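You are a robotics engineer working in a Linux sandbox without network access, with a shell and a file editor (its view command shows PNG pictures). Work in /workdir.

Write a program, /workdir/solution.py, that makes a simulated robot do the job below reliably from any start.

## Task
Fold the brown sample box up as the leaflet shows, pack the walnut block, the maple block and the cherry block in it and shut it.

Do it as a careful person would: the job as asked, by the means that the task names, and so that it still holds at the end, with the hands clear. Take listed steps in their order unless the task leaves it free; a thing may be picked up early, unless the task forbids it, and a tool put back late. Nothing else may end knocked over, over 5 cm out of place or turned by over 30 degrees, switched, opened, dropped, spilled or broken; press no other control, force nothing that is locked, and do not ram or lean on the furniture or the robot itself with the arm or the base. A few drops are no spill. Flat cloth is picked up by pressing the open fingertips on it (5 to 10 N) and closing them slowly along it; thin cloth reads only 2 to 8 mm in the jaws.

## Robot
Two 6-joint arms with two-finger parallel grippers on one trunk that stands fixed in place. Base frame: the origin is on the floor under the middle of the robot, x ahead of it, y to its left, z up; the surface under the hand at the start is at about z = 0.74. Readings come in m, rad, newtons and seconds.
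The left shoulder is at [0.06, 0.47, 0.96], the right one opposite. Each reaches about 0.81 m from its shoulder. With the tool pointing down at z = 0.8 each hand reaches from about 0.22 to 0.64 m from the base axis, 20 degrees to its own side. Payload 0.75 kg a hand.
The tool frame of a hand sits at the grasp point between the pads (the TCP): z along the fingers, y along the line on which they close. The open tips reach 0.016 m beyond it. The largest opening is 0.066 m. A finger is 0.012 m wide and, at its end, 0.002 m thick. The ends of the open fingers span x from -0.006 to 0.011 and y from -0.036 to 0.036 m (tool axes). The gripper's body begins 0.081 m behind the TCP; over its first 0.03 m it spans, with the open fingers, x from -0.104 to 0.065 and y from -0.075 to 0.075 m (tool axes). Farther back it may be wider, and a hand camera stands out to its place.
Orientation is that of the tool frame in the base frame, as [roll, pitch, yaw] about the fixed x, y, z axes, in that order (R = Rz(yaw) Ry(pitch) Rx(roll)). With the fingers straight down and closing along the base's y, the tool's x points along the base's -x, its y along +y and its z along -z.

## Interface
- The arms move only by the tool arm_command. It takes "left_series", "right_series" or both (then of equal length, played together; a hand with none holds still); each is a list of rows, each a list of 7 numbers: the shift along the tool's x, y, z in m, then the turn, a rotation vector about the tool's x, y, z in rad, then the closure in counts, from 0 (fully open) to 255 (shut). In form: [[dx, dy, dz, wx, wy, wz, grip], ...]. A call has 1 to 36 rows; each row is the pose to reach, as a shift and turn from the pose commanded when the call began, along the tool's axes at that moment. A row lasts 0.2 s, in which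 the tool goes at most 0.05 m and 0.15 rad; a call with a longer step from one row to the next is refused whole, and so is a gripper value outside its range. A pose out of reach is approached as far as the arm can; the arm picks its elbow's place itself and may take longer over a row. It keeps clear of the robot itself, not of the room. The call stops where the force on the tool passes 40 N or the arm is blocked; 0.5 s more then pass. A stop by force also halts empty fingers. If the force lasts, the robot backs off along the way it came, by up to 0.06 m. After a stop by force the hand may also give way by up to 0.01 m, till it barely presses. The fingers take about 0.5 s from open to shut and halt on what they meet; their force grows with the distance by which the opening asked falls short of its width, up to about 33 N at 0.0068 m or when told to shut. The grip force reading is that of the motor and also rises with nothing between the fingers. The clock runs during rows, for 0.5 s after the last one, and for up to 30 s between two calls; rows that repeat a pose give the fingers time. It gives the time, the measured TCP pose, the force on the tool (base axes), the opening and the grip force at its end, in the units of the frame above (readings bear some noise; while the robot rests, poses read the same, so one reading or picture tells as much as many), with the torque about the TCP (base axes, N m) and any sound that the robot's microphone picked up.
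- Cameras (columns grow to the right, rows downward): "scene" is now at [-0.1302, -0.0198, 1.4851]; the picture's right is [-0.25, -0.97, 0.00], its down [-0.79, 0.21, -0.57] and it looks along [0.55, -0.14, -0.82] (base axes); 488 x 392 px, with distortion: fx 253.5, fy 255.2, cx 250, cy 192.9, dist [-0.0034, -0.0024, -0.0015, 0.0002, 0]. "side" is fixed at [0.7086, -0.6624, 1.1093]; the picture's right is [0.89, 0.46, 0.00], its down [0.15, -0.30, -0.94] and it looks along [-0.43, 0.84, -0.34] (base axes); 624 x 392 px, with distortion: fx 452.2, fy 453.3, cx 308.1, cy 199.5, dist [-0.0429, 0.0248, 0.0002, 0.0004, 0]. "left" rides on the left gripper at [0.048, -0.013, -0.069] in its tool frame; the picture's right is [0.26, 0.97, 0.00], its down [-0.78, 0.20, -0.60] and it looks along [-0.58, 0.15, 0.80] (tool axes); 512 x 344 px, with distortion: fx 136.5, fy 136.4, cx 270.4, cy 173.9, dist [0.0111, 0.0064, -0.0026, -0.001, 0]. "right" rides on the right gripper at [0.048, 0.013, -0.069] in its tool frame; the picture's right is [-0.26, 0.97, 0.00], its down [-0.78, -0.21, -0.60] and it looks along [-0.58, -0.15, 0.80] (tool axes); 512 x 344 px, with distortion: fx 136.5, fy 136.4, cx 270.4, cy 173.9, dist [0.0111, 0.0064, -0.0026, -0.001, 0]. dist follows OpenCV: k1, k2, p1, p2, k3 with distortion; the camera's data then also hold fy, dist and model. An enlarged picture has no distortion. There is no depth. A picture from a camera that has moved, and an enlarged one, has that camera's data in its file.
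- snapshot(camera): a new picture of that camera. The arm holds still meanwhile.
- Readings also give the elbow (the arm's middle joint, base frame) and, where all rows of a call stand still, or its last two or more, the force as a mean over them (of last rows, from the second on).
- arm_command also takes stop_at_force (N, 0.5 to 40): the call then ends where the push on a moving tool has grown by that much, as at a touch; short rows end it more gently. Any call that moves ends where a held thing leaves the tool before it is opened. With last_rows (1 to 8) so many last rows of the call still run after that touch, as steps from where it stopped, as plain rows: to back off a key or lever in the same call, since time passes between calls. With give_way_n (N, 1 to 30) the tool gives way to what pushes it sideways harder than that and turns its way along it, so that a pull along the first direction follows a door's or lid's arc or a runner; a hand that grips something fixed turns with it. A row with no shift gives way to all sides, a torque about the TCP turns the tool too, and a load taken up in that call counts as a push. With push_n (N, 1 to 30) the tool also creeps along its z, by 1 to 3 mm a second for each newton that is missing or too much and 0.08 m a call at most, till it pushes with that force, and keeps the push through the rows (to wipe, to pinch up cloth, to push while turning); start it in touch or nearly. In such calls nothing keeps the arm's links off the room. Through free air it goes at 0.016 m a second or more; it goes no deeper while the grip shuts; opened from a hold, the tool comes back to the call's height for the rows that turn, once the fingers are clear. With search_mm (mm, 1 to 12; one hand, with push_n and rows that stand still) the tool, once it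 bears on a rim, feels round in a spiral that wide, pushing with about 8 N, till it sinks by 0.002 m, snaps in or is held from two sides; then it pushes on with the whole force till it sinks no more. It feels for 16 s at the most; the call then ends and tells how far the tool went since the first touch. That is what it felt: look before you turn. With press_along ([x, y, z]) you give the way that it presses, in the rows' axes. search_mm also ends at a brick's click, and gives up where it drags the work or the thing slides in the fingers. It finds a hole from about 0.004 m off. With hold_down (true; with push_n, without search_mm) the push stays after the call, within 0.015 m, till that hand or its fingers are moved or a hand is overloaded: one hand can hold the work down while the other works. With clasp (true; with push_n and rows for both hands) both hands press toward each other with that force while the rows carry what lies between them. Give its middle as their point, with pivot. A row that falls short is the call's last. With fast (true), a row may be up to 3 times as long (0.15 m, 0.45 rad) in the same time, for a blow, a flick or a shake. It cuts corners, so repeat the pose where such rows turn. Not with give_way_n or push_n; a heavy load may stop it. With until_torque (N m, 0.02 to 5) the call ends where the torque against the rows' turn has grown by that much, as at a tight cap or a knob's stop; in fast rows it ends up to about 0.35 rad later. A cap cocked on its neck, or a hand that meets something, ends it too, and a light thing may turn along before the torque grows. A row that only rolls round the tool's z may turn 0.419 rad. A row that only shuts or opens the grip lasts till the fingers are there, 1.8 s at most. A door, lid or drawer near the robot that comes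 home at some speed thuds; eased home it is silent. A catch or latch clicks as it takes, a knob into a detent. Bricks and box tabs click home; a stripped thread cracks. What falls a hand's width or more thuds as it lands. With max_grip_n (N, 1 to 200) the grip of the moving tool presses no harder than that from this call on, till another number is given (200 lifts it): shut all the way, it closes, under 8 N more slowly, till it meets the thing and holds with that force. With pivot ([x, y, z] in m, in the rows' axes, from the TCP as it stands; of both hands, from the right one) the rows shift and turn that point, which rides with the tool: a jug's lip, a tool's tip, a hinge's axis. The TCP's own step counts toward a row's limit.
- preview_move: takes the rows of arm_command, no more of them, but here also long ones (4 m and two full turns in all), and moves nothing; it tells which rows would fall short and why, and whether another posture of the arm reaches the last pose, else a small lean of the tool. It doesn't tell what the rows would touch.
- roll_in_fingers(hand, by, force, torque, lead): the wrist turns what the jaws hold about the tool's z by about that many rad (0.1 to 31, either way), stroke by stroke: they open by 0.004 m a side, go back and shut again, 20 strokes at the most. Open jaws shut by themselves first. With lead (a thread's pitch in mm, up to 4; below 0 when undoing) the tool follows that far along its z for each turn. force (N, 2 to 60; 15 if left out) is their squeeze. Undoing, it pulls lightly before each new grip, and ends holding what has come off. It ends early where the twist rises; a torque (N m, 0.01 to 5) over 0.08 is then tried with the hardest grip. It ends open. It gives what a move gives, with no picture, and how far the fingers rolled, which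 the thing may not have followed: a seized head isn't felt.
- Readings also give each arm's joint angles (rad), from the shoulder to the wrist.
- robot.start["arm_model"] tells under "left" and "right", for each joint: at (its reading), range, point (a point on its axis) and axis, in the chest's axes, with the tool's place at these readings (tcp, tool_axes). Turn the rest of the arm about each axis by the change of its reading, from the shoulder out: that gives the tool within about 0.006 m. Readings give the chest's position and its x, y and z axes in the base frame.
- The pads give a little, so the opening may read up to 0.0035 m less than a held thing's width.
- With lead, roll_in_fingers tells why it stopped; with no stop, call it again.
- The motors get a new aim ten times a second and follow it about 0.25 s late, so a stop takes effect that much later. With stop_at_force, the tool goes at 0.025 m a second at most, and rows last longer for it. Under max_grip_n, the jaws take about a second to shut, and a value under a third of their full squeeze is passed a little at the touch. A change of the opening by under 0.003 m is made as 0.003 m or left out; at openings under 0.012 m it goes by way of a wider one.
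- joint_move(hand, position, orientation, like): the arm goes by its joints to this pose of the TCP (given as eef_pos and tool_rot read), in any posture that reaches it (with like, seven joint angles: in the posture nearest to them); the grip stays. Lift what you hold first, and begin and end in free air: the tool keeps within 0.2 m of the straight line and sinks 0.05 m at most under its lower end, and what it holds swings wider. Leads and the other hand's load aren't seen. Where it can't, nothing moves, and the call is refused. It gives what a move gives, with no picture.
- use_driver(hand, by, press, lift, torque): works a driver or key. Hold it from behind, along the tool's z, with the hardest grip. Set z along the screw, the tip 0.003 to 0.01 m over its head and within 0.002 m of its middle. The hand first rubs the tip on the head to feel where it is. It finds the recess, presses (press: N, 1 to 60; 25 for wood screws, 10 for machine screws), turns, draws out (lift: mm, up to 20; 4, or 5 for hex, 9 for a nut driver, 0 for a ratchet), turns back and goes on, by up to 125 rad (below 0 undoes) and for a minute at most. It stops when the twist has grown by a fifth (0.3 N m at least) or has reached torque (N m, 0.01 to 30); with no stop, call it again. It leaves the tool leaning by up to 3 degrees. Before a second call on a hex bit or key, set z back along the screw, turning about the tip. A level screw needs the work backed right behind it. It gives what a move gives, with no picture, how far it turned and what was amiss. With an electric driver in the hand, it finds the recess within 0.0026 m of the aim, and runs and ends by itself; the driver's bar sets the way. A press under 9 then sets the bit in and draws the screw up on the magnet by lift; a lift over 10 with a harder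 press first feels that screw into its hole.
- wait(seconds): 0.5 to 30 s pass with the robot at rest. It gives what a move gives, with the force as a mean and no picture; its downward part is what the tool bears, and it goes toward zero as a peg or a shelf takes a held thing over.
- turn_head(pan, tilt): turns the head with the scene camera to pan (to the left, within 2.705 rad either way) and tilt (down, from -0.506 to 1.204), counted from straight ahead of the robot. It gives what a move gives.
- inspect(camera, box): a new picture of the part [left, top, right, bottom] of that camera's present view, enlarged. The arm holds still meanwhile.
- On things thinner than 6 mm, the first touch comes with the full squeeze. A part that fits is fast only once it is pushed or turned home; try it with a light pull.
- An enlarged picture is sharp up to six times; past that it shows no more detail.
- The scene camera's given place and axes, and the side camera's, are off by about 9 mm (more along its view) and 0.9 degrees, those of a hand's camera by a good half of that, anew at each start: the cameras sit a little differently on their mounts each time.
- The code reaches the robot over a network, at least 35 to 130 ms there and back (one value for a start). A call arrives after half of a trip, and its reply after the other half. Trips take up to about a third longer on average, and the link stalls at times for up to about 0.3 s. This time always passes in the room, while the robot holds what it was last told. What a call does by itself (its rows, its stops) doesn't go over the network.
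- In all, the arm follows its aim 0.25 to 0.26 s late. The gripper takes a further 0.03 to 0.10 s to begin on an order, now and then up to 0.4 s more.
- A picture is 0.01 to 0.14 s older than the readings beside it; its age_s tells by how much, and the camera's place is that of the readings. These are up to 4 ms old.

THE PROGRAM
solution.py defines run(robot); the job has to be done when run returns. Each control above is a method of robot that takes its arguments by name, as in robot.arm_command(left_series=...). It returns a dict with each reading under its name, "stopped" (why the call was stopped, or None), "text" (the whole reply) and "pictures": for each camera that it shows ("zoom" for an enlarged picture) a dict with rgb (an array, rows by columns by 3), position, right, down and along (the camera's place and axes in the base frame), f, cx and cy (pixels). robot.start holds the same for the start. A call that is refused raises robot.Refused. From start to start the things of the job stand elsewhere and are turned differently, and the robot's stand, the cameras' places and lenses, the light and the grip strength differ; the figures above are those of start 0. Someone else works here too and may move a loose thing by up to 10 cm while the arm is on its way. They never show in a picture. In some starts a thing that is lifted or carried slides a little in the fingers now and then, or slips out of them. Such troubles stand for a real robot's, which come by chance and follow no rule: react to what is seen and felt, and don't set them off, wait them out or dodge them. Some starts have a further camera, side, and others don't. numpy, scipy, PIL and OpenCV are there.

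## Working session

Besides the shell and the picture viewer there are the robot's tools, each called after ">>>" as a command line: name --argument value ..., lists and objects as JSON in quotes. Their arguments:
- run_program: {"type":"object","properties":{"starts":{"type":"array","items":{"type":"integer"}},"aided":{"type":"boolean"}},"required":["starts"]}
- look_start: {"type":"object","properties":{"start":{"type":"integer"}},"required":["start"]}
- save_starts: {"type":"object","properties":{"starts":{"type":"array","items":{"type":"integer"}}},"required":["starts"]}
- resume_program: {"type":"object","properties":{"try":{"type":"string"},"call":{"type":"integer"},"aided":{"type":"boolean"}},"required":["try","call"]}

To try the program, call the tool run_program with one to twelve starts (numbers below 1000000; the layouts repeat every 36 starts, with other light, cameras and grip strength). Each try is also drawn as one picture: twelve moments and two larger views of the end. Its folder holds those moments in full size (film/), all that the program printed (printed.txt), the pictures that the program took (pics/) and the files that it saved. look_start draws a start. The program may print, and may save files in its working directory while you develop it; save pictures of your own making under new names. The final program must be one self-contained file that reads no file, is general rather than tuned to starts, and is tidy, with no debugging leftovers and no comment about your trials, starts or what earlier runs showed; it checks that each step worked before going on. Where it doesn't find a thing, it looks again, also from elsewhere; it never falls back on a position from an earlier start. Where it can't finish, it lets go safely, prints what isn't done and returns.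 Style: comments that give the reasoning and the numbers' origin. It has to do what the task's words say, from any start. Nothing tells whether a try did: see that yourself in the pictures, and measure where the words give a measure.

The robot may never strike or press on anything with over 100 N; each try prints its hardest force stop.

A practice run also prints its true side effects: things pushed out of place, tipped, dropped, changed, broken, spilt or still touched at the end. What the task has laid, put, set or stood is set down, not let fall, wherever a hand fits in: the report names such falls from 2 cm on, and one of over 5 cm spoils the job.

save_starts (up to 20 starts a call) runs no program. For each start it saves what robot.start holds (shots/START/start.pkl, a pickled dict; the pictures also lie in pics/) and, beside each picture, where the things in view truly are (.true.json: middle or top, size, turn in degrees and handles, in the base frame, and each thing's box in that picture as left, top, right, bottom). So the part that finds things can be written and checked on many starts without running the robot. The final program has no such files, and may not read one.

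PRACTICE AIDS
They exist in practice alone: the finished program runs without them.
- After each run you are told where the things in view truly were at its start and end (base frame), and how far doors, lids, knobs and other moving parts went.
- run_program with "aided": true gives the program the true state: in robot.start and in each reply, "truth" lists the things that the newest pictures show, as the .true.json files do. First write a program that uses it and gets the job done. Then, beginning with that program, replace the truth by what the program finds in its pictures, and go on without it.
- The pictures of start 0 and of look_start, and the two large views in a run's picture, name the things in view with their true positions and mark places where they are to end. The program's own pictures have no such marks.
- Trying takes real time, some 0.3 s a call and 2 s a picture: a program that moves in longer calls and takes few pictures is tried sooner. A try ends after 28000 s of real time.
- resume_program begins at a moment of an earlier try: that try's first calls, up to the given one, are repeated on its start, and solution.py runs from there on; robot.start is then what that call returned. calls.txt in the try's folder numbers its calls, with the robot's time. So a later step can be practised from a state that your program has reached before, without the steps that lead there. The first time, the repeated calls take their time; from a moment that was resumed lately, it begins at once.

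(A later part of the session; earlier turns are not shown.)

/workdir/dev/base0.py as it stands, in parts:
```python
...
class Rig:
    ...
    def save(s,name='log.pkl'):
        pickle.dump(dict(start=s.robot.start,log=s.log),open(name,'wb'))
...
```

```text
truly, at the end (base frame, m): brown sample box middle [0.393, -0.046, 0.741], turned -2.0 degrees; walnut block middle [0.392, 0.011, 0.752], turned -3.0 degrees; brown sample box inside top [0.393, -0.044, 0.743], turned -2.0 degrees; maple block middle [0.392, -0.031, 0.752], turned -3.0 degrees; cherry block middle [0.391, -0.079, 0.752], turned 179.0 degrees; brown sample box wall top middle [0.391, -0.124, 0.787], turned to 87.2 degrees (shut 90.0, open 0.0); brown sample box left front ear middle [0.338, -0.123, 0.763], turned to 89.6 degrees (shut 90.0, open 0.0); brown sample box front wall middle [0.391, -0.128, 0.764], turned to 89.4 degrees (shut 90.0, open 0.0); brown sample box inner wall middle [0.391, -0.12, 0.765], turned to 91.9 degrees (shut 90.0, open 0.0); brown sample box lid flap middle [0.391, -0.116, 0.763], turned to 85.3 degrees (shut 90.0, open 0.0); brown sample box right front ear middle [0.443, -0.126, 0.763], turned to 89.6 degrees (shut 90.0, open 0.0); brown sample box lid middle [0.393, -0.039, 0.784], turned to 94.4 degrees (shut 90.0, open 0.0); brown sample box left side middle [0.312, -0.043, 0.764], turned to 91.6 degrees (shut 90.0, open 0.0); brown sample box left lid wing middle [0.318, -0.039, 0.767], turned to 95.2 degrees (shut 90.0, open 0.0); brown sample box left back ear middle [0.34, 0.034, 0.763], turned to 90.3 degrees (shut 90.0, open 0.0); brown sample box back wall middle [0.395, 0.037, 0.764], turned to 87.5 degrees (shut 90.0, open 0.0)
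truly, parts that move: brown sample box left front ear turns from 90 (shut) to 0 (open) degrees: -0 at the start, -63 to 163.5 on the way, 89.6 at the end; brown sample box right lid wing turns from 90 (shut) to 0 (open) degrees: 0 at the start, 0 to 172 on the way, 101.1 at the end; brown sample box wall top turns from 90 (shut) to 0 (open) degrees: -0 at the start, -0 to 98 on the way, 87.2 at the end; brown sample box inner wall turns from 90 (shut) to 0 (open) degrees: 0 at the start, 0 to 108 on the way, 91.9 at the end; brown sample box lid turns from 90 (shut) to 0 (open) degrees: 0 at the start, -0.7 to 94.4 on the way, 94.4 at the end; brown sample box front wall turns from 90 (shut) to 0 (open) degrees: -0 at the start, -0 to 90.7 on the way, 89.4 at the end; brown sample box lid flap turns from 90 (shut) to 0 (open) degrees: 0 at the start, 0 to 132.2 on the way, 85.3 at the end; brown sample box left side turns from 90 (shut) to 0 (open) degrees: 0 at the start, 0 to 155.8 on the way, 91.6 at the end
setback: the walnut block is not in the fingers
The box is folded, packed and shut.

start 25: the program ran to its end; ended at 1254 s after 572 calls; force stops 0; side effects: none; picture: runs/062_start25/film.png
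truly, at the start (base frame, m): brown sample box middle [0.317, 0.134, 0.741], turned -2.0 degrees; walnut block middle [0.546, 0.195, 0.749], turned -83.0 degrees; brown sample box inside top [0.317, 0.136, 0.743], turned -2.0 degrees; maple block middle [0.534, 0.048, 0.749], turned 177.0 degrees; cherry block middle [0.542, -0.079, 0.749], turned -79.0 degrees; brown sample box inner wall middle [0.312, -0.021, 0.741], turned to 0.0 degrees (shut 90.0, open 0.0); brown sample box wall top middle [0.313, 0.004, 0.741], turned to -0.0 degrees (shut 90.0, open 0.0); brown sample box right lid wing middle [0.418, 0.337, 0.741], turned to 0.0 degrees (shut 90.0, open 0.0); brown sample box front wall middle [0.313, 0.03, 0.741], turned to -0.0 degrees (shut 90.0, open 0.0); brown sample box right back ear middle [0.424, 0.235, 0.741], turned to 0.0 degrees (shut 90.0, open 0.0); brown sample box right front ear middle [0.417, 0.024, 0.741], turned to -0.0 degrees (shut 90.0, open 0.0); brown sample box lid middle [0.324, 0.338, 0.741], turned to 0.0 degrees (shut 90.0, open 0.0); brown sample box back wall middle [0.32, 0.239, 0.741], turned to -0.0 degrees (shut 90.0, open 0.0); brown sample box left front ear middle [0.209, 0.031, 0.741], turned to -0.0 degrees (shut 90.0, open 0.0); brown sample box lid flap middle [0.327, 0.432, 0.741], turned to 0.0 degrees (shut 90.0, open 0.0); brown sample box right side middle [0.421, 0.131, 0.741], turned to 0.0 degrees (shut 90.0, open 0.0)
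truly, at the end (base frame, m): brown sample box middle [0.389, -0.047, 0.741], turned -1.0 degrees; walnut block middle [0.39, 0.012, 0.752], turned -1.0 degrees; brown sample box inside top [0.389, -0.045, 0.743], turned -1.0 degrees; maple block middle [0.391, -0.033, 0.752], turned 179.0 degrees; cherry block middle [0.386, -0.08, 0.752], turned -1.0 degrees; brown sample box wall top middle [0.387, -0.125, 0.787], turned to 88.3 degrees (shut 90.0, open 0.0); brown sample box left front ear middle [0.335, -0.124, 0.763], turned to 89.6 degrees (shut 90.0, open 0.0); brown sample box front wall middle [0.387, -0.128, 0.764], turned to 89.4 degrees (shut 90.0, open 0.0); brown sample box inner wall middle [0.387, -0.121, 0.765], turned to 90.8 degrees (shut 90.0, open 0.0); brown sample box lid flap middle [0.387, -0.117, 0.764], turned to 85.3 degrees (shut 90.0, open 0.0); brown sample box right front ear middle [0.44, -0.126, 0.763], turned to 89.6 degrees (shut 90.0, open 0.0); brown sample box lid middle [0.389, -0.04, 0.784], turned to 94.3 degrees (shut 90.0, open 0.0); brown sample box left side middle [0.308, -0.045, 0.764], turned to 91.7 degrees (shut 90.0, open 0.0); brown sample box left lid wing middle [0.313, -0.04, 0.767], turned to 95.4 degrees (shut 90.0, open 0.0); brown sample box left back ear middle [0.335, 0.033, 0.763], turned to 90.3 degrees (shut 90.0, open 0.0); brown sample box back wall middle [0.39, 0.036, 0.764], turned to 87.4 degrees (shut 90.0, open 0.0)
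truly, parts that move: brown sample box inner wall turns from 90 (shut) to 0 (open) degrees: 0 at the start, 0 to 109.5 on the way, 90.8 at the end; brown sample box wall top turns from 90 (shut) to 0 (open) degrees: -0 at the start, -0 to 98 on the way, 88.3 at the end; brown sample box right lid wing turns from 90 (shut) to 0 (open) degrees: 0 at the start, 0 to 167.7 on the way, 98.8 at the end; brown sample box front wall turns from 90 (shut) to 0 (open) degrees: -0 at the start, -0 to 90.7 on the way, 89.4 at the end; brown sample box right back ear turns from 90 (shut) to 0 (open) degrees: 0 at the start, -28 to 158.8 on the way, 89.6 at the end; brown sample box right front ear turns from 90 (shut) to 0 (open) degrees: -0 at the start, -28 to 162.6 on the way, 89.6 at the end; brown sample box lid turns from 90 (shut) to 0 (open) degrees: 0 at the start, -0.5 to 94.3 on the way, 94.3 at the end; brown sample box back wall turns from 90 (shut) to 0 (open) degrees: -0 at the start, -1.4 to 90.6 on the way, 87.4 at the end
setback: the maple block is not in the fingers
The box is folded, packed and shut.

start 26: the program ran to its end; ended at 1322 s after 599 calls; force stops 0; side effects: none; picture: runs/062_start26/film.png
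truly, at the start (base frame, m): brown sample box middle [0.36, -0.027, 0.741], turned 4.0 degrees; walnut block middle [0.581, 0.15, 0.749], turned 135.0 degrees; brown sample box inside top [0.36, -0.025, 0.743], turned 4.0 degrees; maple block middle [0.56, -0.002, 0.749], turned -55.0 degrees; cherry block middle [0.575, -0.13, 0.749], turned -24.0 degrees; brown sample box lid middle [0.347, 0.176, 0.741], turned to 0.0 degrees (shut 90.0, open 0.0); brown sample box wall top middle [0.368, -0.157, 0.741], turned to -0.0 degrees (shut 90.0, open 0.0); brown sample box inner wall middle [0.37, -0.182, 0.741], turned to 0.0 degrees (shut 90.0, open 0.0); brown sample box left front ear middle [0.263, -0.14, 0.741], turned to -0.0 degrees (shut 90.0, open 0.0); brown sample box left lid wing middle [0.253, 0.173, 0.741], turned to 0.0 degrees (shut 90.0, open 0.0); brown sample box front wall middle [0.367, -0.131, 0.741], turned to -0.0 degrees (shut 90.0, open 0.0); brown sample box back wall middle [0.353, 0.077, 0.741], turned to -0.0 degrees (shut 90.0, open 0.0); brown sample box lid flap middle [0.341, 0.27, 0.741], turned to 0.0 degrees (shut 90.0, open 0.0); brown sample box left back ear middle [0.25, 0.07, 0.741], turned to 0.0 degrees (shut 90.0, open 0.0); brown sample box right lid wing middle [0.441, 0.185, 0.741], turned to 0.0 degrees (shut 90.0, open 0.0); brown sample box left side middle [0.256, -0.034, 0.741], turned to 0.0 degrees (shut 90.0, open 0.0)
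truly, at the end (base frame, m): brown sample box middle [0.391, -0.045, 0.741], turned -1.0 degrees; walnut block middle [0.39, 0.012, 0.752], turned 178.0 degrees; brown sample box inside top [0.391, -0.043, 0.743], turned -1.0 degrees; maple block middle [0.393, -0.031, 0.752], turned -1.0 degrees; cherry block middle [0.39, -0.077, 0.752], turned 179.0 degrees; brown sample box wall top middle [0.39, -0.123, 0.787], turned to 88.9 degrees (shut 90.0, open 0.0); brown sample box left front ear middle [0.337, -0.122, 0.763], turned to 89.6 degrees (shut 90.0, open 0.0); brown sample box front wall middle [0.39, -0.127, 0.764], turned to 89.4 degrees (shut 90.0, open 0.0); brown sample box inner wall middle [0.39, -0.119, 0.764], turned to 90.2 degrees (shut 90.0, open 0.0); brown sample box lid flap middle [0.39, -0.115, 0.767], turned to 86.7 degrees (shut 90.0, open 0.0); brown sample box right front ear middle [0.442, -0.124, 0.764], turned to 89.6 degrees (shut 90.0, open 0.0); brown sample box lid middle [0.391, -0.038, 0.786], turned to 92.9 degrees (shut 90.0, open 0.0); brown sample box left side middle [0.31, -0.044, 0.764], turned to 91.7 degrees (shut 90.0, open 0.0); brown sample box left lid wing middle [0.317, -0.04, 0.769], turned to 101.1 degrees (shut 90.0, open 0.0); brown sample box left back ear middle [0.336, 0.034, 0.763], turned to 91.1 degrees (shut 90.0, open 0.0)
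truly, parts that move: brown sample box lid turns from 90 (shut) to 0 (open) degrees: 0 at the start, -0.7 to 92.9 on the way, 92.9 at the end; brown sample box wall top turns from 90 (shut) to 0 (open) degrees: -0 at the start, -0 to 98 on the way, 88.9 at the end; brown sample box inner wall turns from 90 (shut) to 0 (open) degrees: 0 at the start, 0 to 107.8 on the way, 90.2 at the end; brown sample box left front ear turns from 90 (shut) to 0 (open) degrees: -0 at the start, -45.9 to 165.2 on the way, 89.6 at the end; brown sample box left lid wing turns from 90 (shut) to 0 (open) degrees: 0 at the start, 0 to 170 on the way, 101.1 at the end; brown sample box front wall turns from 90 (shut) to 0 (open) degrees: -0 at the start, -0 to 90.7 on the way, 89.4 at the end; brown sample box back wall turns from 90 (shut) to 0 (open) degrees: -0 at the start, -1.6 to 90.6 on the way, 87.4 at the end; brown sample box lid flap turns from 90 (shut) to 0 (open) degrees: 0 at the start, 0 to 132.6 on the way, 86.7 at the end
setback: the walnut block is not in the fingers
The box is folded, packed and shut.

start 27: the program ran to its end; ended at 1259 s after 562 calls; force stops 0; side effects: none; picture: runs/062_start27/film.png
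truly, at the start (base frame, m): brown sample box middle [0.31, -0.031, 0.741], turned 10.0 degrees; walnut block middle [0.522, 0.138, 0.749], turned 50.0 degrees; brown sample box inside top [0.31, -0.03, 0.743], turned 10.0 degrees; maple block middle [0.507, 0.002, 0.749], turned 157.0 degrees; cherry block middle [0.435, -0.26, 0.749], turned -150.0 degrees; brown sample box inner wall middle [0.337, -0.185, 0.741], turned to 0.0 degrees (shut 90.0, open 0.0); brown sample box wall top middle [0.333, -0.16, 0.741], turned to -0.0 degrees (shut 90.0, open 0.0); brown sample box front wall middle [0.328, -0.134, 0.741], turned to -0.0 degrees (shut 90.0, open 0.0); brown sample box right front ear middle [0.431, -0.119, 0.741], turned to -0.0 degrees (shut 90.0, open 0.0); brown sample box back wall middle [0.292, 0.071, 0.741], turned to -0.0 degrees (shut 90.0, open 0.0); brown sample box right back ear middle [0.395, 0.089, 0.741], turned to 0.0 degrees (shut 90.0, open 0.0); brown sample box left front ear middle [0.226, -0.155, 0.741], turned to -0.0 degrees (shut 90.0, open 0.0); brown sample box right lid wing middle [0.367, 0.188, 0.741], turned to 0.0 degrees (shut 90.0, open 0.0); brown sample box lid middle [0.275, 0.169, 0.741], turned to 0.0 degrees (shut 90.0, open 0.0); brown sample box right side middle [0.413, -0.013, 0.741], turned to 0.0 degrees (shut 90.0, open 0.0); brown sample box left back ear middle [0.19, 0.053, 0.741], turned to 0.0 degrees (shut 90.0, open 0.0)
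truly, at the end (base frame, m): brown sample box middle [0.392, -0.053, 0.741], turned -1.0 degrees; walnut block middle [0.393, 0.004, 0.752], turned 178.0 degrees; brown sample box inside top [0.392, -0.051, 0.743], turned -1.0 degrees; maple block middle [0.395, -0.039, 0.752], turned -2.0 degrees; cherry block middle [0.391, -0.087, 0.752], turned 178.0 degrees; brown sample box wall top middle [0.391, -0.131, 0.787], turned to 84.6 degrees (shut 90.0, open 0.0); brown sample box left front ear middle [0.338, -0.13, 0.763], turned to 89.6 degrees (shut 90.0, open 0.0); brown sample box front wall middle [0.391, -0.134, 0.764], turned to 89.4 degrees (shut 90.0, open 0.0); brown sample box inner wall middle [0.391, -0.127, 0.765], turned to 94.4 degrees (shut 90.0, open 0.0); brown sample box lid flap middle [0.391, -0.123, 0.768], turned to 86.7 degrees (shut 90.0, open 0.0); brown sample box right front ear middle [0.443, -0.132, 0.763], turned to 89.6 degrees (shut 90.0, open 0.0); brown sample box lid middle [0.392, -0.046, 0.786], turned to 92.9 degrees (shut 90.0, open 0.0); brown sample box left side middle [0.311, -0.051, 0.764], turned to 91.7 degrees (shut 90.0, open 0.0); brown sample box left lid wing middle [0.317, -0.047, 0.769], turned to 95.3 degrees (shut 90.0, open 0.0)
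truly, parts that move: brown sample box inner wall turns from 90 (shut) to 0 (open) degrees: 0 at the start, 0 to 110.6 on the way, 94.4 at the end; brown sample box wall top turns from 90 (shut) to 0 (open) degrees: -0 at the start, -0 to 97.3 on the way, 84.6 at the end; brown sample box front wall turns from 90 (shut) to 0 (open) degrees: -0 at the start, -0 to 90.7 on the way, 89.4 at the end; brown sample box right front ear turns from 90 (shut) to 0 (open) degrees: -0 at the start, -23.1 to 163.3 on the way, 89.6 at the end; brown sample box back wall turns from 90 (shut) to 0 (open) degrees: -0 at the start, -1.6 to 90.6 on the way, 87.3 at the end; brown sample box right back ear turns from 90 (shut) to 0 (open) degrees: 0 at the start, -23.1 to 161 on the way, 91.1 at the end; brown sample box left front ear turns from 90 (shut) to 0 (open) degrees: -0 at the start, -60.4 to 162.6 on the way, 89.6 at the end; brown sample box right lid wing turns from 90 (shut) to 0 (open) degrees: 0 at the start, 0 to 172 on the way, 101.7 at the end
The box is folded, packed and shut.

start 28: the program ran to its end; ended at 1238 s after 569 calls; force stops 0; side effects: none; picture: runs/062_start28/film.png
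truly, at the start (base frame, m): brown sample box middle [0.308, -0.122, 0.741], turned 6.0 degrees; walnut block middle [0.528, 0.098, 0.749], turned -6.0 degrees; brown sample box inside top [0.308, -0.12, 0.743], turned 6.0 degrees; maple block middle [0.527, -0.011, 0.749], turned 54.0 degrees; cherry block middle [0.509, -0.155, 0.749], turned -113.0 degrees; brown sample box inner wall middle [0.324, -0.277, 0.741], turned to 0.0 degrees (shut 90.0, open 0.0); brown sample box wall top middle [0.321, -0.251, 0.741], turned to -0.0 degrees (shut 90.0, open 0.0); brown sample box front wall middle [0.319, -0.226, 0.741], turned to -0.0 degrees (shut 90.0, open 0.0); brown sample box right front ear middle [0.423, -0.218, 0.741], turned to -0.0 degrees (shut 90.0, open 0.0); brown sample box right lid wing middle [0.381, 0.093, 0.741], turned to 0.0 degrees (shut 90.0, open 0.0); brown sample box lid middle [0.288, 0.08, 0.741], turned to 0.0 degrees (shut 90.0, open 0.0); brown sample box lid flap middle [0.278, 0.174, 0.741], turned to 0.0 degrees (shut 90.0, open 0.0); brown sample box left front ear middle [0.216, -0.239, 0.741], turned to -0.0 degrees (shut 90.0, open 0.0); brown sample box right side middle [0.412, -0.111, 0.741], turned to 0.0 degrees (shut 90.0, open 0.0); brown sample box right back ear middle [0.401, -0.008, 0.741], turned to 0.0 degrees (shut 90.0, open 0.0); brown sample box back wall middle [0.298, -0.018, 0.741], turned to -0.0 degrees (shut 90.0, open 0.0)
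truly, at the end (base frame, m): brown sample box middle [0.396, -0.051, 0.741], turned -2.0 degrees; walnut block middle [0.399, 0.006, 0.752], turned 176.0 degrees; brown sample box inside top [0.396, -0.05, 0.743], turned -2.0 degrees; maple block middle [0.4, -0.037, 0.752], turned 177.0 degrees; cherry block middle [0.395, -0.084, 0.752], turned 178.0 degrees; brown sample box wall top middle [0.393, -0.13, 0.787], turned to 87.9 degrees (shut 90.0, open 0.0); brown sample box left front ear middle [0.34, -0.128, 0.763], turned to 89.6 degrees (shut 90.0, open 0.0); brown sample box front wall middle [0.393, -0.133, 0.764], turned to 89.4 degrees (shut 90.0, open 0.0); brown sample box inner wall middle [0.393, -0.126, 0.765], turned to 91.2 degrees (shut 90.0, open 0.0); brown sample box lid flap middle [0.393, -0.122, 0.768], turned to 86.8 degrees (shut 90.0, open 0.0); brown sample box right front ear middle [0.445, -0.132, 0.763], turned to 89.6 degrees (shut 90.0, open 0.0); brown sample box lid middle [0.396, -0.044, 0.786], turned to 92.8 degrees (shut 90.0, open 0.0); brown sample box left side middle [0.315, -0.048, 0.764], turned to 91.7 degrees (shut 90.0, open 0.0); brown sample box left lid wing middle [0.322, -0.044, 0.769], turned to 98.9 degrees (shut 90.0, open 0.0); brown sample box left back ear middle [0.344, 0.029, 0.763], turned to 89.9 degrees (shut 90.0, open 0.0)
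truly, parts that move: brown sample box inner wall turns from 90 (shut) to 0 (open) degrees: 0 at the start, 0 to 110.2 on the way, 91.2 at the end; brown sample box wall top turns from 90 (shut) to 0 (open) degrees: -0 at the start, -0 to 98 on the way, 87.9 at the end; brown sample box front wall turns from 90 (shut) to 0 (open) degrees: -0 at the start, -0 to 90.7 on the way, 89.4 at the end; brown sample box right front ear turns from 90 (shut) to 0 (open) degrees: -0 at the start, -27.9 to 163.8 on the way, 89.6 at the end; brown sample box right lid wing turns from 90 (shut) to 0 (open) degrees: 0 at the start, 0 to 172 on the way, 101.6 at the end; brown sample box lid turns from 90 (shut) to 0 (open) degrees: 0 at the start, -0.7 to 92.8 on the way, 92.8 at the end; brown sample box lid flap turns from 90 (shut) to 0 (open) degrees: 0 at the start, 0 to 133.7 on the way, 86.8 at the end; brown sample box left front ear turns from 90 (shut) to 0 (open) degrees: -0 at the start, -61.2 to 161.2 on the way, 89.6 at the end
The box is folded, packed and shut.

start 29: the program ran to its end; ended at 225 s after 154 calls; force stops 0; side effects: none; picture: runs/062_start29/film.png
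truly, at the start (base frame, m): brown sample box middle [0.273, -0.015, 0.741], turned -28.0 degrees; walnut block middle [0.546, 0.227, 0.749], turned 72.0 degrees; brown sample box inside top [0.273, -0.014, 0.743], turned -28.0 degrees; maple block middle [0.514, 0.024, 0.749], turned 77.0 degrees; cherry block middle [0.495, -0.169, 0.749], turned 160.0 degrees; brown sample box right front ear middle [0.314, -0.158, 0.741], turned to -0.0 degrees (shut 90.0, open 0.0); brown sample box right side middle [0.364, -0.064, 0.741], turned to 0.0 degrees (shut 90.0, open 0.0); brown sample box back wall middle [0.322, 0.077, 0.741], turned to -0.0 degrees (shut 90.0, open 0.0); brown sample box lid middle [0.368, 0.164, 0.741], turned to 0.0 degrees (shut 90.0, open 0.0); brown sample box front wall middle [0.223, -0.107, 0.741], turned to -0.0 degrees (shut 90.0, open 0.0); brown sample box right back ear middle [0.413, 0.027, 0.741], turned to 0.0 degrees (shut 90.0, open 0.0); brown sample box wall top middle [0.211, -0.13, 0.741], turned to -0.0 degrees (shut 90.0, open 0.0); brown sample box left back ear middle [0.23, 0.125, 0.741], turned to 0.0 degrees (shut 90.0, open 0.0); brown sample box inner wall middle [0.199, -0.153, 0.741], turned to 0.0 degrees (shut 90.0, open 0.0); brown sample box left lid wing middle [0.287, 0.211, 0.741], turned to 0.0 degrees (shut 90.0, open 0.0); brown sample box right lid wing middle [0.453, 0.122, 0.741], turned to 0.0 degrees (shut 90.0, open 0.0)
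truly, at the end (base frame, m): brown sample box middle [0.376, -0.101, 0.742], turned -3.0 degrees; walnut block middle [0.533, -0.334, 0.749], turned -179.0 degrees; brown sample box inside top [0.376, -0.099, 0.743], turned -3.0 degrees; maple block middle [0.405, -0.415, 0.749], turned -179.0 degrees; cherry block middle [0.407, -0.336, 0.749], turned -179.0 degrees; brown sample box inner wall middle [0.368, -0.256, 0.742], turned to -0.0 degrees (shut 90.0, open 0.0); brown sample box wall top middle [0.369, -0.231, 0.742], turned to -0.0 degrees (shut 90.0, open 0.0); brown sample box front wall middle [0.371, -0.205, 0.742], turned to 0.0 degrees (shut 90.0, open 0.0); brown sample box left front ear middle [0.267, -0.202, 0.742], turned to 0.0 degrees (shut 90.0, open 0.0); brown sample box lid flap middle [0.391, 0.197, 0.742], turned to 0.0 degrees (shut 90.0, open 0.0); brown sample box right front ear middle [0.474, -0.212, 0.742], turned to 0.0 degrees (shut 90.0, open 0.0); brown sample box left lid wing middle [0.292, 0.11, 0.742], turned to 0.1 degrees (shut 90.0, open 0.0); brown sample box left side middle [0.272, -0.095, 0.742], turned to 0.0 degrees (shut 90.0, open 0.0); brown sample box lid middle [0.386, 0.102, 0.741], turned to 0.0 degrees (shut 90.0, open 0.0); brown sample box right side middle [0.48, -0.106, 0.742], turned to 0.0 degrees (shut 90.0, open 0.0); brown sample box right lid wing middle [0.48, 0.101, 0.742], turned to 0.1 degrees (shut 90.0, open 0.0)
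truly, parts that move: brown sample box right front ear turns from 90 (shut) to 0 (open) degrees: -0 at the start, -0 to -0 on the way, 0 at the end; brown sample box right side turns from 90 (shut) to 0 (open) degrees: 0 at the start, 0 to 0 on the way, 0 at the end; brown sample box back wall turns from 90 (shut) to 0 (open) degrees: -0 at the start, -0 to -0 on the way, -0 at the end; brown sample box lid turns from 90 (shut) to 0 (open) degrees: 0 at the start, 0 to 0 on the way, 0 at the end; brown sample box front wall turns from 90 (shut) to 0 (open) degrees: -0 at the start, -0 to -0 on the way, 0 at the end; brown sample box right back ear turns from 90 (shut) to 0 (open) degrees: 0 at the start, 0 to 0 on the way, 0 at the end; brown sample box wall top turns from 90 (shut) to 0 (open) degrees: -0 at the start, -0 to -0 on the way, -0 at the end; brown sample box left back ear turns from 90 (shut) to 0 (open) degrees: 0 at the start, 0 to 0 on the way, 0 at the end
Stopped: the box could not be brought to the work place. Not done: far side, near side, ears, front wall, inner wall, back wall, laying the lid back, wings, flap, raising the lid, packing, shutting.

start 30: the program ran to its end; ended at 163 s after 121 calls; force stops 0; side effects: none; picture: runs/062_start30/film.png
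truly, at the start (base frame, m): brown sample box middle [0.429, 0.099, 0.741], turned -9.0 degrees; walnut block middle [0.635, 0.285, 0.749], turned -146.0 degrees; brown sample box inside top [0.429, 0.1, 0.743], turned -9.0 degrees; maple block middle [0.631, 0.074, 0.749], turned -165.0 degrees; cherry block middle [0.534, -0.14, 0.749], turned 149.0 degrees; brown sample box inner wall middle [0.405, -0.055, 0.741], turned to 0.0 degrees (shut 90.0, open 0.0); brown sample box wall top middle [0.409, -0.03, 0.741], turned to -0.0 degrees (shut 90.0, open 0.0); brown sample box front wall middle [0.413, -0.004, 0.741], turned to -0.0 degrees (shut 90.0, open 0.0); brown sample box right front ear middle [0.516, -0.022, 0.741], turned to -0.0 degrees (shut 90.0, open 0.0); brown sample box left front ear middle [0.31, 0.009, 0.741], turned to -0.0 degrees (shut 90.0, open 0.0); brown sample box left back ear middle [0.341, 0.217, 0.741], turned to 0.0 degrees (shut 90.0, open 0.0); brown sample box back wall middle [0.444, 0.202, 0.741], turned to -0.0 degrees (shut 90.0, open 0.0); brown sample box left lid wing middle [0.366, 0.317, 0.741], turned to 0.0 degrees (shut 90.0, open 0.0); brown sample box right side middle [0.532, 0.083, 0.741], turned to 0.0 degrees (shut 90.0, open 0.0); brown sample box left side middle [0.326, 0.114, 0.741], turned to 0.0 degrees (shut 90.0, open 0.0); brown sample box lid middle [0.459, 0.3, 0.741], turned to 0.0 degrees (shut 90.0, open 0.0)
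truly, at the end (base frame, m): brown sample box middle [0.429, 0.099, 0.742], turned -9.0 degrees; walnut block middle [0.403, -0.419, 0.749], turned 180.0 degrees; brown sample box inside top [0.429, 0.1, 0.743], turned -9.0 degrees; maple block middle [0.639, 0.062, 0.749], turned -161.0 degrees; cherry block middle [0.404, -0.338, 0.749], turned -179.0 degrees; brown sample box left lid wing middle [0.366, 0.317, 0.741], turned to 0.0 degrees (shut 90.0, open 0.0); brown sample box lid flap middle [0.473, 0.393, 0.741], turned to 0.0 degrees (shut 90.0, open 0.0); brown sample box lid middle [0.459, 0.3, 0.741], turned to 0.0 degrees (shut 90.0, open 0.0); brown sample box left back ear middle [0.341, 0.217, 0.742], turned to 0.0 degrees (shut 90.0, open 0.0); brown sample box back wall middle [0.444, 0.202, 0.742], turned to -0.0 degrees (shut 90.0, open 0.0); brown sample box right lid wing middle [0.553, 0.289, 0.741], turned to 0.0 degrees (shut 90.0, open 0.0); brown sample box left side middle [0.326, 0.114, 0.742], turned to 0.0 degrees (shut 90.0, open 0.0); brown sample box right back ear middle [0.547, 0.186, 0.742], turned to -0.0 degrees (shut 90.0, open 0.0); brown sample box inner wall middle [0.405, -0.055, 0.742], turned to 0.0 degrees (shut 90.0, open 0.0)
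truly, parts that move: brown sample box inner wall turns from 90 (shut) to 0 (open) degrees: 0 at the start, 0 to 0 on the way, 0 at the end; brown sample box wall top turns from 90 (shut) to 0 (open) degrees: -0 at the start, -0 to -0 on the way, 0 at the end; brown sample box front wall turns from 90 (shut) to 0 (open) degrees: -0 at the start, -0 to -0 on the way, 0 at the end; brown sample box right front ear turns from 90 (shut) to 0 (open) degrees: -0 at the start, -0 to -0 on the way, 0 at the end; brown sample box left front ear turns from 90 (shut) to 0 (open) degrees: -0 at the start, -0 to -0 on the way, 0 at the end; brown sample box left back ear turns from 90 (shut) to 0 (open) degrees: 0 at the start, 0 to 0 on the way, 0 at the end; brown sample box back wall turns from 90 (shut) to 0 (open) degrees: -0 at the start, -0 to -0 on the way, -0 at the end; brown sample box left lid wing turns from 90 (shut) to 0 (open) degrees: 0 at the start, 0 to 0 on the way, 0 at the end
Stopped: the maple block is out of reach. Not done: putting the blocks aside, far side, near side, ears, front wall, inner wall, back wall, laying the lid back, wings, flap, raising the lid, packing, shutting.

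start 31: the program ran to its end; ended at 1237 s after 569 calls; force stops 0; side effects: none; picture: runs/062_start31/film.png
truly, at the start (base frame, m): brown sample box middle [0.276, 0.08, 0.741], turned 13.0 degrees; walnut block middle [0.511, 0.235, 0.749], turned -105.0 degrees; brown sample box inside top [0.276, 0.081, 0.743], turned 13.0 degrees; maple block middle [0.501, 0.032, 0.749], turned -70.0 degrees; cherry block middle [0.521, -0.147, 0.749], turned 89.0 degrees; brown sample box inner wall middle [0.31, -0.072, 0.741], turned to 0.0 degrees (shut 90.0, open 0.0); brown sample box wall top middle [0.305, -0.047, 0.741], turned to -0.0 degrees (shut 90.0, open 0.0); brown sample box front wall middle [0.299, -0.022, 0.741], turned to -0.0 degrees (shut 90.0, open 0.0); brown sample box right front ear middle [0.401, -0.002, 0.741], turned to -0.0 degrees (shut 90.0, open 0.0); brown sample box left front ear middle [0.198, -0.047, 0.741], turned to -0.0 degrees (shut 90.0, open 0.0); brown sample box right back ear middle [0.355, 0.204, 0.741], turned to 0.0 degrees (shut 90.0, open 0.0); brown sample box back wall middle [0.254, 0.182, 0.741], turned to -0.0 degrees (shut 90.0, open 0.0); brown sample box right side middle [0.378, 0.102, 0.741], turned to 0.0 degrees (shut 90.0, open 0.0); brown sample box right lid wing middle [0.323, 0.302, 0.741], turned to 0.0 degrees (shut 90.0, open 0.0); brown sample box lid middle [0.232, 0.278, 0.741], turned to 0.0 degrees (shut 90.0, open 0.0); brown sample box left side middle [0.175, 0.057, 0.741], turned to 0.0 degrees (shut 90.0, open 0.0)
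truly, at the end (base frame, m): brown sample box middle [0.387, -0.044, 0.741], turned -1.0 degrees; walnut block middle [0.389, 0.012, 0.752], turned -3.0 degrees; brown sample box inside top [0.387, -0.042, 0.743], turned -1.0 degrees; maple block middle [0.388, -0.031, 0.752], turned 179.0 degrees; cherry block middle [0.386, -0.077, 0.752], turned -2.0 degrees; brown sample box wall top middle [0.385, -0.123, 0.787], turned to 87.7 degrees (shut 90.0, open 0.0); brown sample box left front ear middle [0.333, -0.121, 0.763], turned to 89.6 degrees (shut 90.0, open 0.0); brown sample box front wall middle [0.385, -0.126, 0.764], turned to 89.4 degrees (shut 90.0, open 0.0); brown sample box inner wall middle [0.385, -0.119, 0.765], turned to 91.4 degrees (shut 90.0, open 0.0); brown sample box lid flap middle [0.386, -0.114, 0.764], turned to 85.5 degrees (shut 90.0, open 0.0); brown sample box right front ear middle [0.438, -0.124, 0.763], turned to 89.6 degrees (shut 90.0, open 0.0); brown sample box lid middle [0.387, -0.037, 0.784], turned to 94.1 degrees (shut 90.0, open 0.0); brown sample box left side middle [0.306, -0.042, 0.764], turned to 91.7 degrees (shut 90.0, open 0.0); brown sample box left lid wing middle [0.312, -0.038, 0.767], turned to 94.9 degrees (shut 90.0, open 0.0); brown sample box left back ear middle [0.334, 0.035, 0.763], turned to 91.3 degrees (shut 90.0, open 0.0); brown sample box back wall middle [0.389, 0.038, 0.764], turned to 87.4 degrees (shut 90.0, open 0.0)
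truly, parts that move: brown sample box inner wall turns from 90 (shut) to 0 (open) degrees: 0 at the start, 0 to 108.2 on the way, 91.4 at the end; brown sample box wall top turns from 90 (shut) to 0 (open) degrees: -0 at the start, -0 to 98.1 on the way, 87.7 at the end; brown sample box front wall turns from 90 (shut) to 0 (open) degrees: -0 at the start, -0 to 90.6 on the way, 89.4 at the end; brown sample box right front ear turns from 90 (shut) to 0 (open) degrees: -0 at the start, -13.6 to 160.5 on the way, 89.6 at the end; brown sample box left front ear turns from 90 (shut) to 0 (open) degrees: -0 at the start, -53.2 to 159.9 on the way, 89.6 at the end; brown sample box right back ear turns from 90 (shut) to 0 (open) degrees: 0 at the start, -13.6 to 159.9 on the way, 90.4 at the end; brown sample box back wall turns from 90 (shut) to 0 (open) degrees: -0 at the start, -1.5 to 90.6 on the way, 87.4 at the end; brown sample box right side turns from 90 (shut) to 0 (open) degrees: 0 at the start, 0 to 140.9 on the way, 91.2 at the end
The box is folded, packed and shut.

start 32: the program ran to its end; ended at 1207 s after 560 calls; force stops 0; side effects: none; picture: runs/062_start32/film.png
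truly, at the start (base frame, m): brown sample box middle [0.333, -0.061, 0.741], turned 7.0 degrees; walnut block middle [0.493, 0.186, 0.749], turned 0.0 degrees; brown sample box inside top [0.333, -0.06, 0.743], turned 7.0 degrees; maple block middle [0.524, 0.051, 0.749], turned -64.0 degrees; cherry block middle [0.505, -0.231, 0.749], turned 83.0 degrees; brown sample box right front ear middle [0.449, -0.155, 0.741], turned to -0.0 degrees (shut 90.0, open 0.0); brown sample box inner wall middle [0.352, -0.216, 0.741], turned to 0.0 degrees (shut 90.0, open 0.0); brown sample box wall top middle [0.349, -0.191, 0.741], turned to -0.0 degrees (shut 90.0, open 0.0); brown sample box front wall middle [0.346, -0.165, 0.741], turned to -0.0 degrees (shut 90.0, open 0.0); brown sample box lid middle [0.309, 0.14, 0.741], turned to 0.0 degrees (shut 90.0, open 0.0); brown sample box back wall middle [0.321, 0.042, 0.741], turned to -0.0 degrees (shut 90.0, open 0.0); brown sample box right lid wing middle [0.402, 0.155, 0.741], turned to 0.0 degrees (shut 90.0, open 0.0); brown sample box right back ear middle [0.424, 0.054, 0.741], turned to 0.0 degrees (shut 90.0, open 0.0); brown sample box left lid wing middle [0.215, 0.132, 0.741], turned to 0.0 degrees (shut 90.0, open 0.0); brown sample box lid flap middle [0.298, 0.234, 0.741], turned to 0.0 degrees (shut 90.0, open 0.0); brown sample box left back ear middle [0.218, 0.029, 0.741], turned to 0.0 degrees (shut 90.0, open 0.0)
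truly, at the end (base frame, m): brown sample box middle [0.396, -0.049, 0.741], turned -1.0 degrees; walnut block middle [0.397, 0.009, 0.752], turned -1.0 degrees; brown sample box inside top [0.396, -0.048, 0.743], turned -1.0 degrees; maple block middle [0.4, -0.032, 0.752], turned -4.0 degrees; cherry block middle [0.396, -0.082, 0.752], turned -1.0 degrees; brown sample box wall top middle [0.394, -0.128, 0.787], turned to 88.3 degrees (shut 90.0, open 0.0); brown sample box left front ear middle [0.342, -0.127, 0.763], turned to 89.6 degrees (shut 90.0, open 0.0); brown sample box front wall middle [0.394, -0.131, 0.764], turned to 89.4 degrees (shut 90.0, open 0.0); brown sample box inner wall middle [0.394, -0.124, 0.765], turned to 90.8 degrees (shut 90.0, open 0.0); brown sample box lid flap middle [0.395, -0.12, 0.762], turned to 84.7 degrees (shut 90.0, open 0.0); brown sample box right front ear middle [0.447, -0.129, 0.763], turned to 89.6 degrees (shut 90.0, open 0.0); brown sample box lid middle [0.396, -0.042, 0.783], turned to 94.9 degrees (shut 90.0, open 0.0); brown sample box left side middle [0.315, -0.048, 0.764], turned to 91.6 degrees (shut 90.0, open 0.0); brown sample box left lid wing middle [0.32, -0.043, 0.766], turned to 94.6 degrees (shut 90.0, open 0.0); brown sample box left back ear middle [0.342, 0.03, 0.763], turned to 90.9 degrees (shut 90.0, open 0.0); brown sample box back wall middle [0.398, 0.033, 0.764], turned to 87.5 degrees (shut 90.0, open 0.0)
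truly, parts that move: brown sample box right front ear turns from 90 (shut) to 0 (open) degrees: -0 at the start, -27.9 to 164.8 on the way, 89.6 at the end; brown sample box inner wall turns from 90 (shut) to 0 (open) degrees: 0 at the start, 0 to 110 on the way, 90.8 at the end; brown sample box wall top turns from 90 (shut) to 0 (open) degrees: -0 at the start, -0 to 98 on the way, 88.3 at the end; brown sample box front wall turns from 90 (shut) to 0 (open) degrees: -0 at the start, -0 to 90.7 on the way, 89.4 at the end; brown sample box lid turns from 90 (shut) to 0 (open) degrees: 0 at the start, -0.6 to 94.9 on the way, 94.9 at the end; brown sample box back wall turns from 90 (shut) to 0 (open) degrees: -0 at the start, -1.5 to 90.6 on the way, 87.5 at the end; brown sample box right lid wing turns from 90 (shut) to 0 (open) degrees: 0 at the start, 0 to 172 on the way, 101.4 at the end; brown sample box right back ear turns from 90 (shut) to 0 (open) degrees: 0 at the start, -27.9 to 161.2 on the way, 90.3 at the end
The box is folded, packed and shut.

start 33: the program ran to its end; ended at 1278 s after 651 calls; force stops 0; side effects: none; picture: runs/062_start33/film.png
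truly, at the start (base frame, m): brown sample box middle [0.337, 0.135, 0.741], turned -14.0 degrees; walnut block middle [0.552, 0.176, 0.749], turned 88.0 degrees; brown sample box inside top [0.337, 0.136, 0.743], turned -14.0 degrees; maple block middle [0.541, 0.074, 0.749], turned 21.0 degrees; cherry block middle [0.515, -0.069, 0.749], turned -105.0 degrees; brown sample box right lid wing middle [0.478, 0.313, 0.741], turned to 0.0 degrees (shut 90.0, open 0.0); brown sample box lid middle [0.385, 0.332, 0.741], turned to 0.0 degrees (shut 90.0, open 0.0); brown sample box lid flap middle [0.408, 0.424, 0.741], turned to 0.0 degrees (shut 90.0, open 0.0); brown sample box back wall middle [0.362, 0.236, 0.741], turned to -0.0 degrees (shut 90.0, open 0.0); brown sample box right back ear middle [0.462, 0.211, 0.741], turned to 0.0 degrees (shut 90.0, open 0.0); brown sample box left lid wing middle [0.295, 0.358, 0.741], turned to 0.0 degrees (shut 90.0, open 0.0); brown sample box left back ear middle [0.261, 0.26, 0.741], turned to 0.0 degrees (shut 90.0, open 0.0); brown sample box inner wall middle [0.3, -0.016, 0.741], turned to 0.0 degrees (shut 90.0, open 0.0); brown sample box wall top middle [0.306, 0.008, 0.741], turned to -0.0 degrees (shut 90.0, open 0.0); brown sample box front wall middle [0.312, 0.034, 0.741], turned to -0.0 degrees (shut 90.0, open 0.0); brown sample box right side middle [0.438, 0.11, 0.741], turned to 0.0 degrees (shut 90.0, open 0.0)
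truly, at the end (base frame, m): brown sample box middle [0.387, -0.048, 0.741], turned -2.0 degrees; walnut block middle [0.582, -0.394, 0.749], turned -178.0 degrees; brown sample box inside top [0.387, -0.046, 0.743], turned -2.0 degrees; maple block middle [0.651, -0.308, 0.749], turned 180.0 degrees; cherry block middle [0.391, -0.345, 0.749], turned -1.0 degrees; brown sample box lid flap middle [0.395, 0.174, 0.892], turned to 66.3 degrees (shut 90.0, open 0.0); brown sample box left lid wing middle [0.319, 0.117, 0.837], turned to 98.8 degrees (shut 90.0, open 0.0); brown sample box lid middle [0.393, 0.124, 0.823], turned to 4.0 degrees (shut 90.0, open 0.0); brown sample box right lid wing middle [0.466, 0.112, 0.837], turned to 101.6 degrees (shut 90.0, open 0.0); brown sample box wall top middle [0.385, -0.126, 0.787], turned to 87.5 degrees (shut 90.0, open 0.0); brown sample box left front ear middle [0.332, -0.124, 0.763], turned to 89.6 degrees (shut 90.0, open 0.0); brown sample box front wall middle [0.384, -0.129, 0.764], turned to 89.4 degrees (shut 90.0, open 0.0); brown sample box inner wall middle [0.385, -0.122, 0.765], turned to 91.6 degrees (shut 90.0, open 0.0); brown sample box right front ear middle [0.437, -0.128, 0.763], turned to 89.6 degrees (shut 90.0, open 0.0); brown sample box back wall middle [0.391, 0.051, 0.756], turned to 39.4 degrees (shut 90.0, open 0.0); brown sample box left side middle [0.306, -0.045, 0.764], turned to 91.7 degrees (shut 90.0, open 0.0)
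truly, parts that move: brown sample box right lid wing turns from 90 (shut) to 0 (open) degrees: 0 at the start, 0 to 172 on the way, 101.6 at the end; brown sample box lid turns from 90 (shut) to 0 (open) degrees: 0 at the start, -0.6 to 16.6 on the way, 4 at the end; brown sample box lid flap turns from 90 (shut) to 0 (open) degrees: 0 at the start, 0 to 132.1 on the way, 66.3 at the end; brown sample box back wall turns from 90 (shut) to 0 (open) degrees: -0 at the start, -1.5 to 39.4 on the way, 39.4 at the end; brown sample box right back ear turns from 90 (shut) to 0 (open) degrees: 0 at the start, -27.9 to 161.4 on the way, 91.5 at the end; brown sample box left lid wing turns from 90 (shut) to 0 (open) degrees: 0 at the start, 0 to 166.4 on the way, 98.8 at the end; brown sample box left back ear turns from 90 (shut) to 0 (open) degrees: 0 at the start, -62.3 to 161.5 on the way, 91.4 at the end; brown sample box inner wall turns from 90 (shut) to 0 (open) degrees: 0 at the start, 0 to 109.9 on the way, 91.6 at the end
setback: the walnut block is not in the fingers
setback: the walnut block is no longer where it was
setback: the walnut block is no longer where it was
setback: the walnut block is no longer where it was
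setback: the walnut block is no longer where it was
setback: the walnut block is no longer where it was
setback: the walnut block is no longer where it was
setback: the walnut block is no longer where it was
setback: the walnut block is no longer where it was
setback: the walnut block is no longer where it was
setback: the walnut block is no longer where it was
setback: the walnut block is no longer where it was
Stopped: not all blocks are in the box. Not done: packing, shutting.
```

```bash
cd /workdir && tail -62 runs/062_start29/calls.txt | cut -c1-150 | head -30; ls runs/062_start29/pics | grep png | tail -16 | tr '\n' ' '; echo; ls runs/062_start30/pics | grep png | tail -12| tr '\n' ' '; echo; ls runs/062_start33/pics | grep png | tail -14| tr '\n' ' '
python3 - <<'E'
import glob
from PIL import Image, ImageDraw
fs=sorted(glob.glob('runs/062_start29/pics/*.png'))[-11:]
M=Image.new('RGB',(366*4,294*3))
for i,f in enumerate(fs):
    im=Image.open(f).convert('RGB').resize((366,294),Image.LANCZOS); ImageDraw.Draw(im).text((4,4),f[-12:],fill='yellow'); M.paste(im,(366*(i%4),294*(i//4)))
M.save('m.png')
E
```

```text
93 129.8 s arm_command
94 129.9 s inspect
95 130.1 s inspect
96 130.2 s inspect
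97 130.4 s inspect
98 130.6 s inspect
99 134.4 s arm_command
100 134.5 s snapshot
101 136.7 s arm_command
102 138.7 s arm_command
103 138.7 s snapshot
104 143.1 s arm_command
105 143.2 s snapshot
106 145.2 s arm_command
107 147.4 s arm_command
108 148.7 s arm_command
109 150.3 s arm_command
110 152.5 s arm_command
111 152.5 s inspect
112 152.7 s inspect
113 152.8 s inspect
114 153.0 s inspect
115 153.2 s inspect
116 156.9 s arm_command
117 157.0 s inspect
118 158.9 s arm_command
119 165.1 s arm_command
120 166.7 s arm_command
121 170.3 s arm_command
122 170.4 s inspect
133_zoom.png 134_zoom.png 136_zoom.png 138_zoom.png 144_zoom.png 145_zoom.png 148_zoom.png 154_zoom.png 155_zoom.png 157_zoom.png 163_zoom.png 164_zoom.png 166_zoom.png 172_zoom.png 174_zoom.png 180_zoom.png 
119_left.png 125_zoom.png 126_zoom.png 127_zoom.png 128_zoom.png 129_zoom.png 131_left.png 137_zoom.png 138_zoom.png 139_zoom.png 140_zoom.png 141_zoom.png 
676_zoom.png 678_right.png 683_zoom.png 684_zoom.png 685_zoom.png 686_zoom.png 687_zoom.png 689_right.png 694_zoom.png 695_zoom.png 696_zoom.png 697_zoom.png 698_zoom.png 700_right.png 
```

View /workdir/m.png

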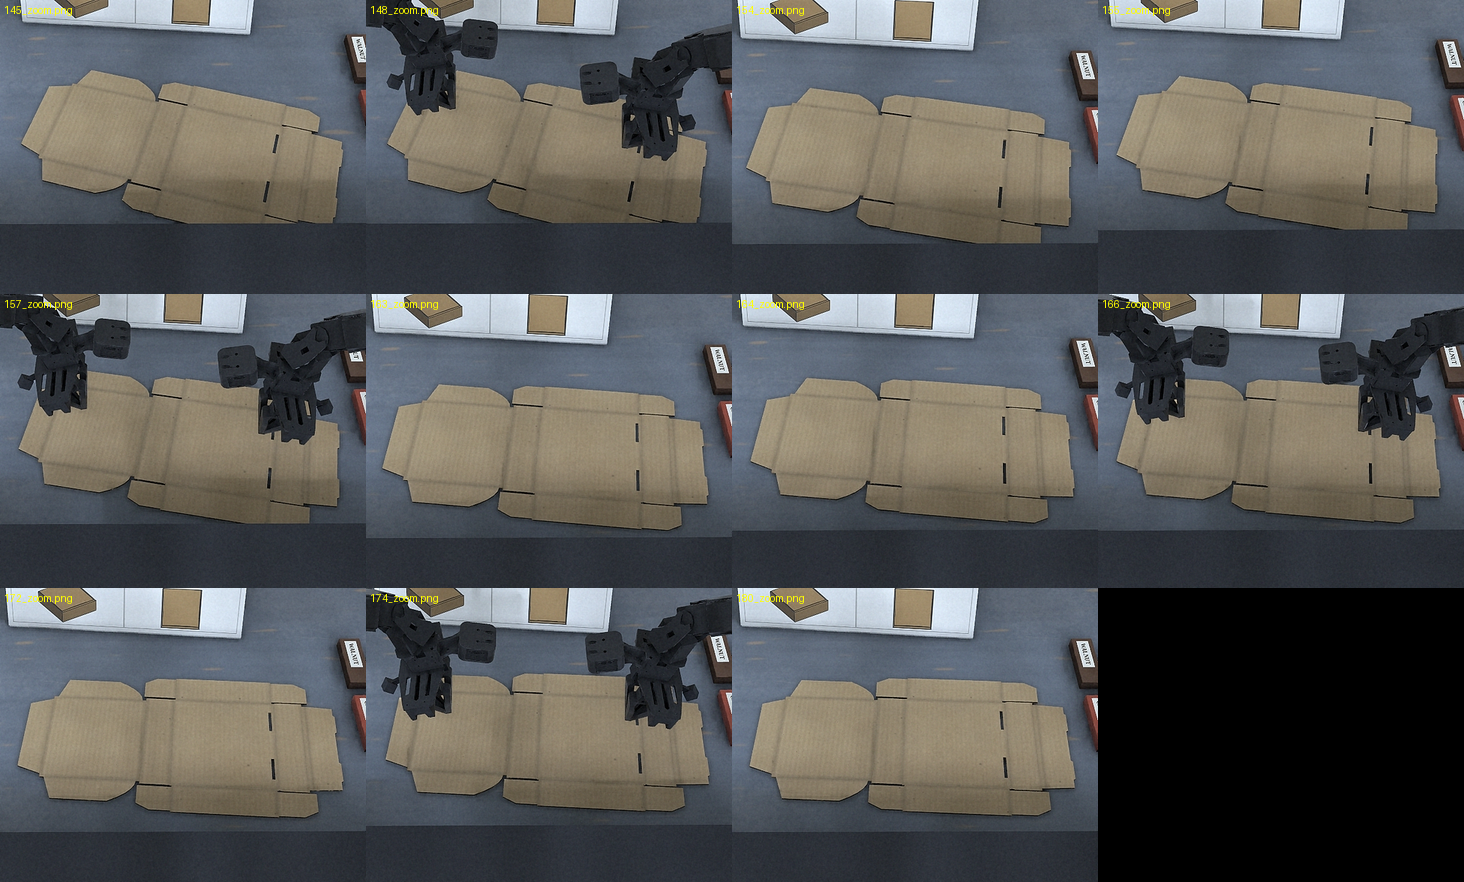

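```bash
cd /workdir && python3 - <<'E'
import glob
from PIL import Image, ImageDraw
a=sorted(glob.glob('runs/062_start30/pics/*.png'))
b=sorted(glob.glob('runs/062_start33/pics/*.png'))
fs=[a[-11],a[-6],a[-5],a[-2],b[-5],b[-4],b[-1]]+['runs/062_start33/film/'+sorted(__import__('os').listdir('runs/062_start33/film'))[k] for k in (9,11)]
M=Image.new('RGB',(488*3,360*3))
for i,f in enumerate(fs):
    im=Image.open(f).convert('RGB').resize((488,360),Image.LANCZOS); ImageDraw.Draw(im).text((4,4),f[9:],fill='yellow'); M.paste(im,(488*(i%3),360*(i//3)))
M.save('m.png')
E
```

```text
(no output)
```

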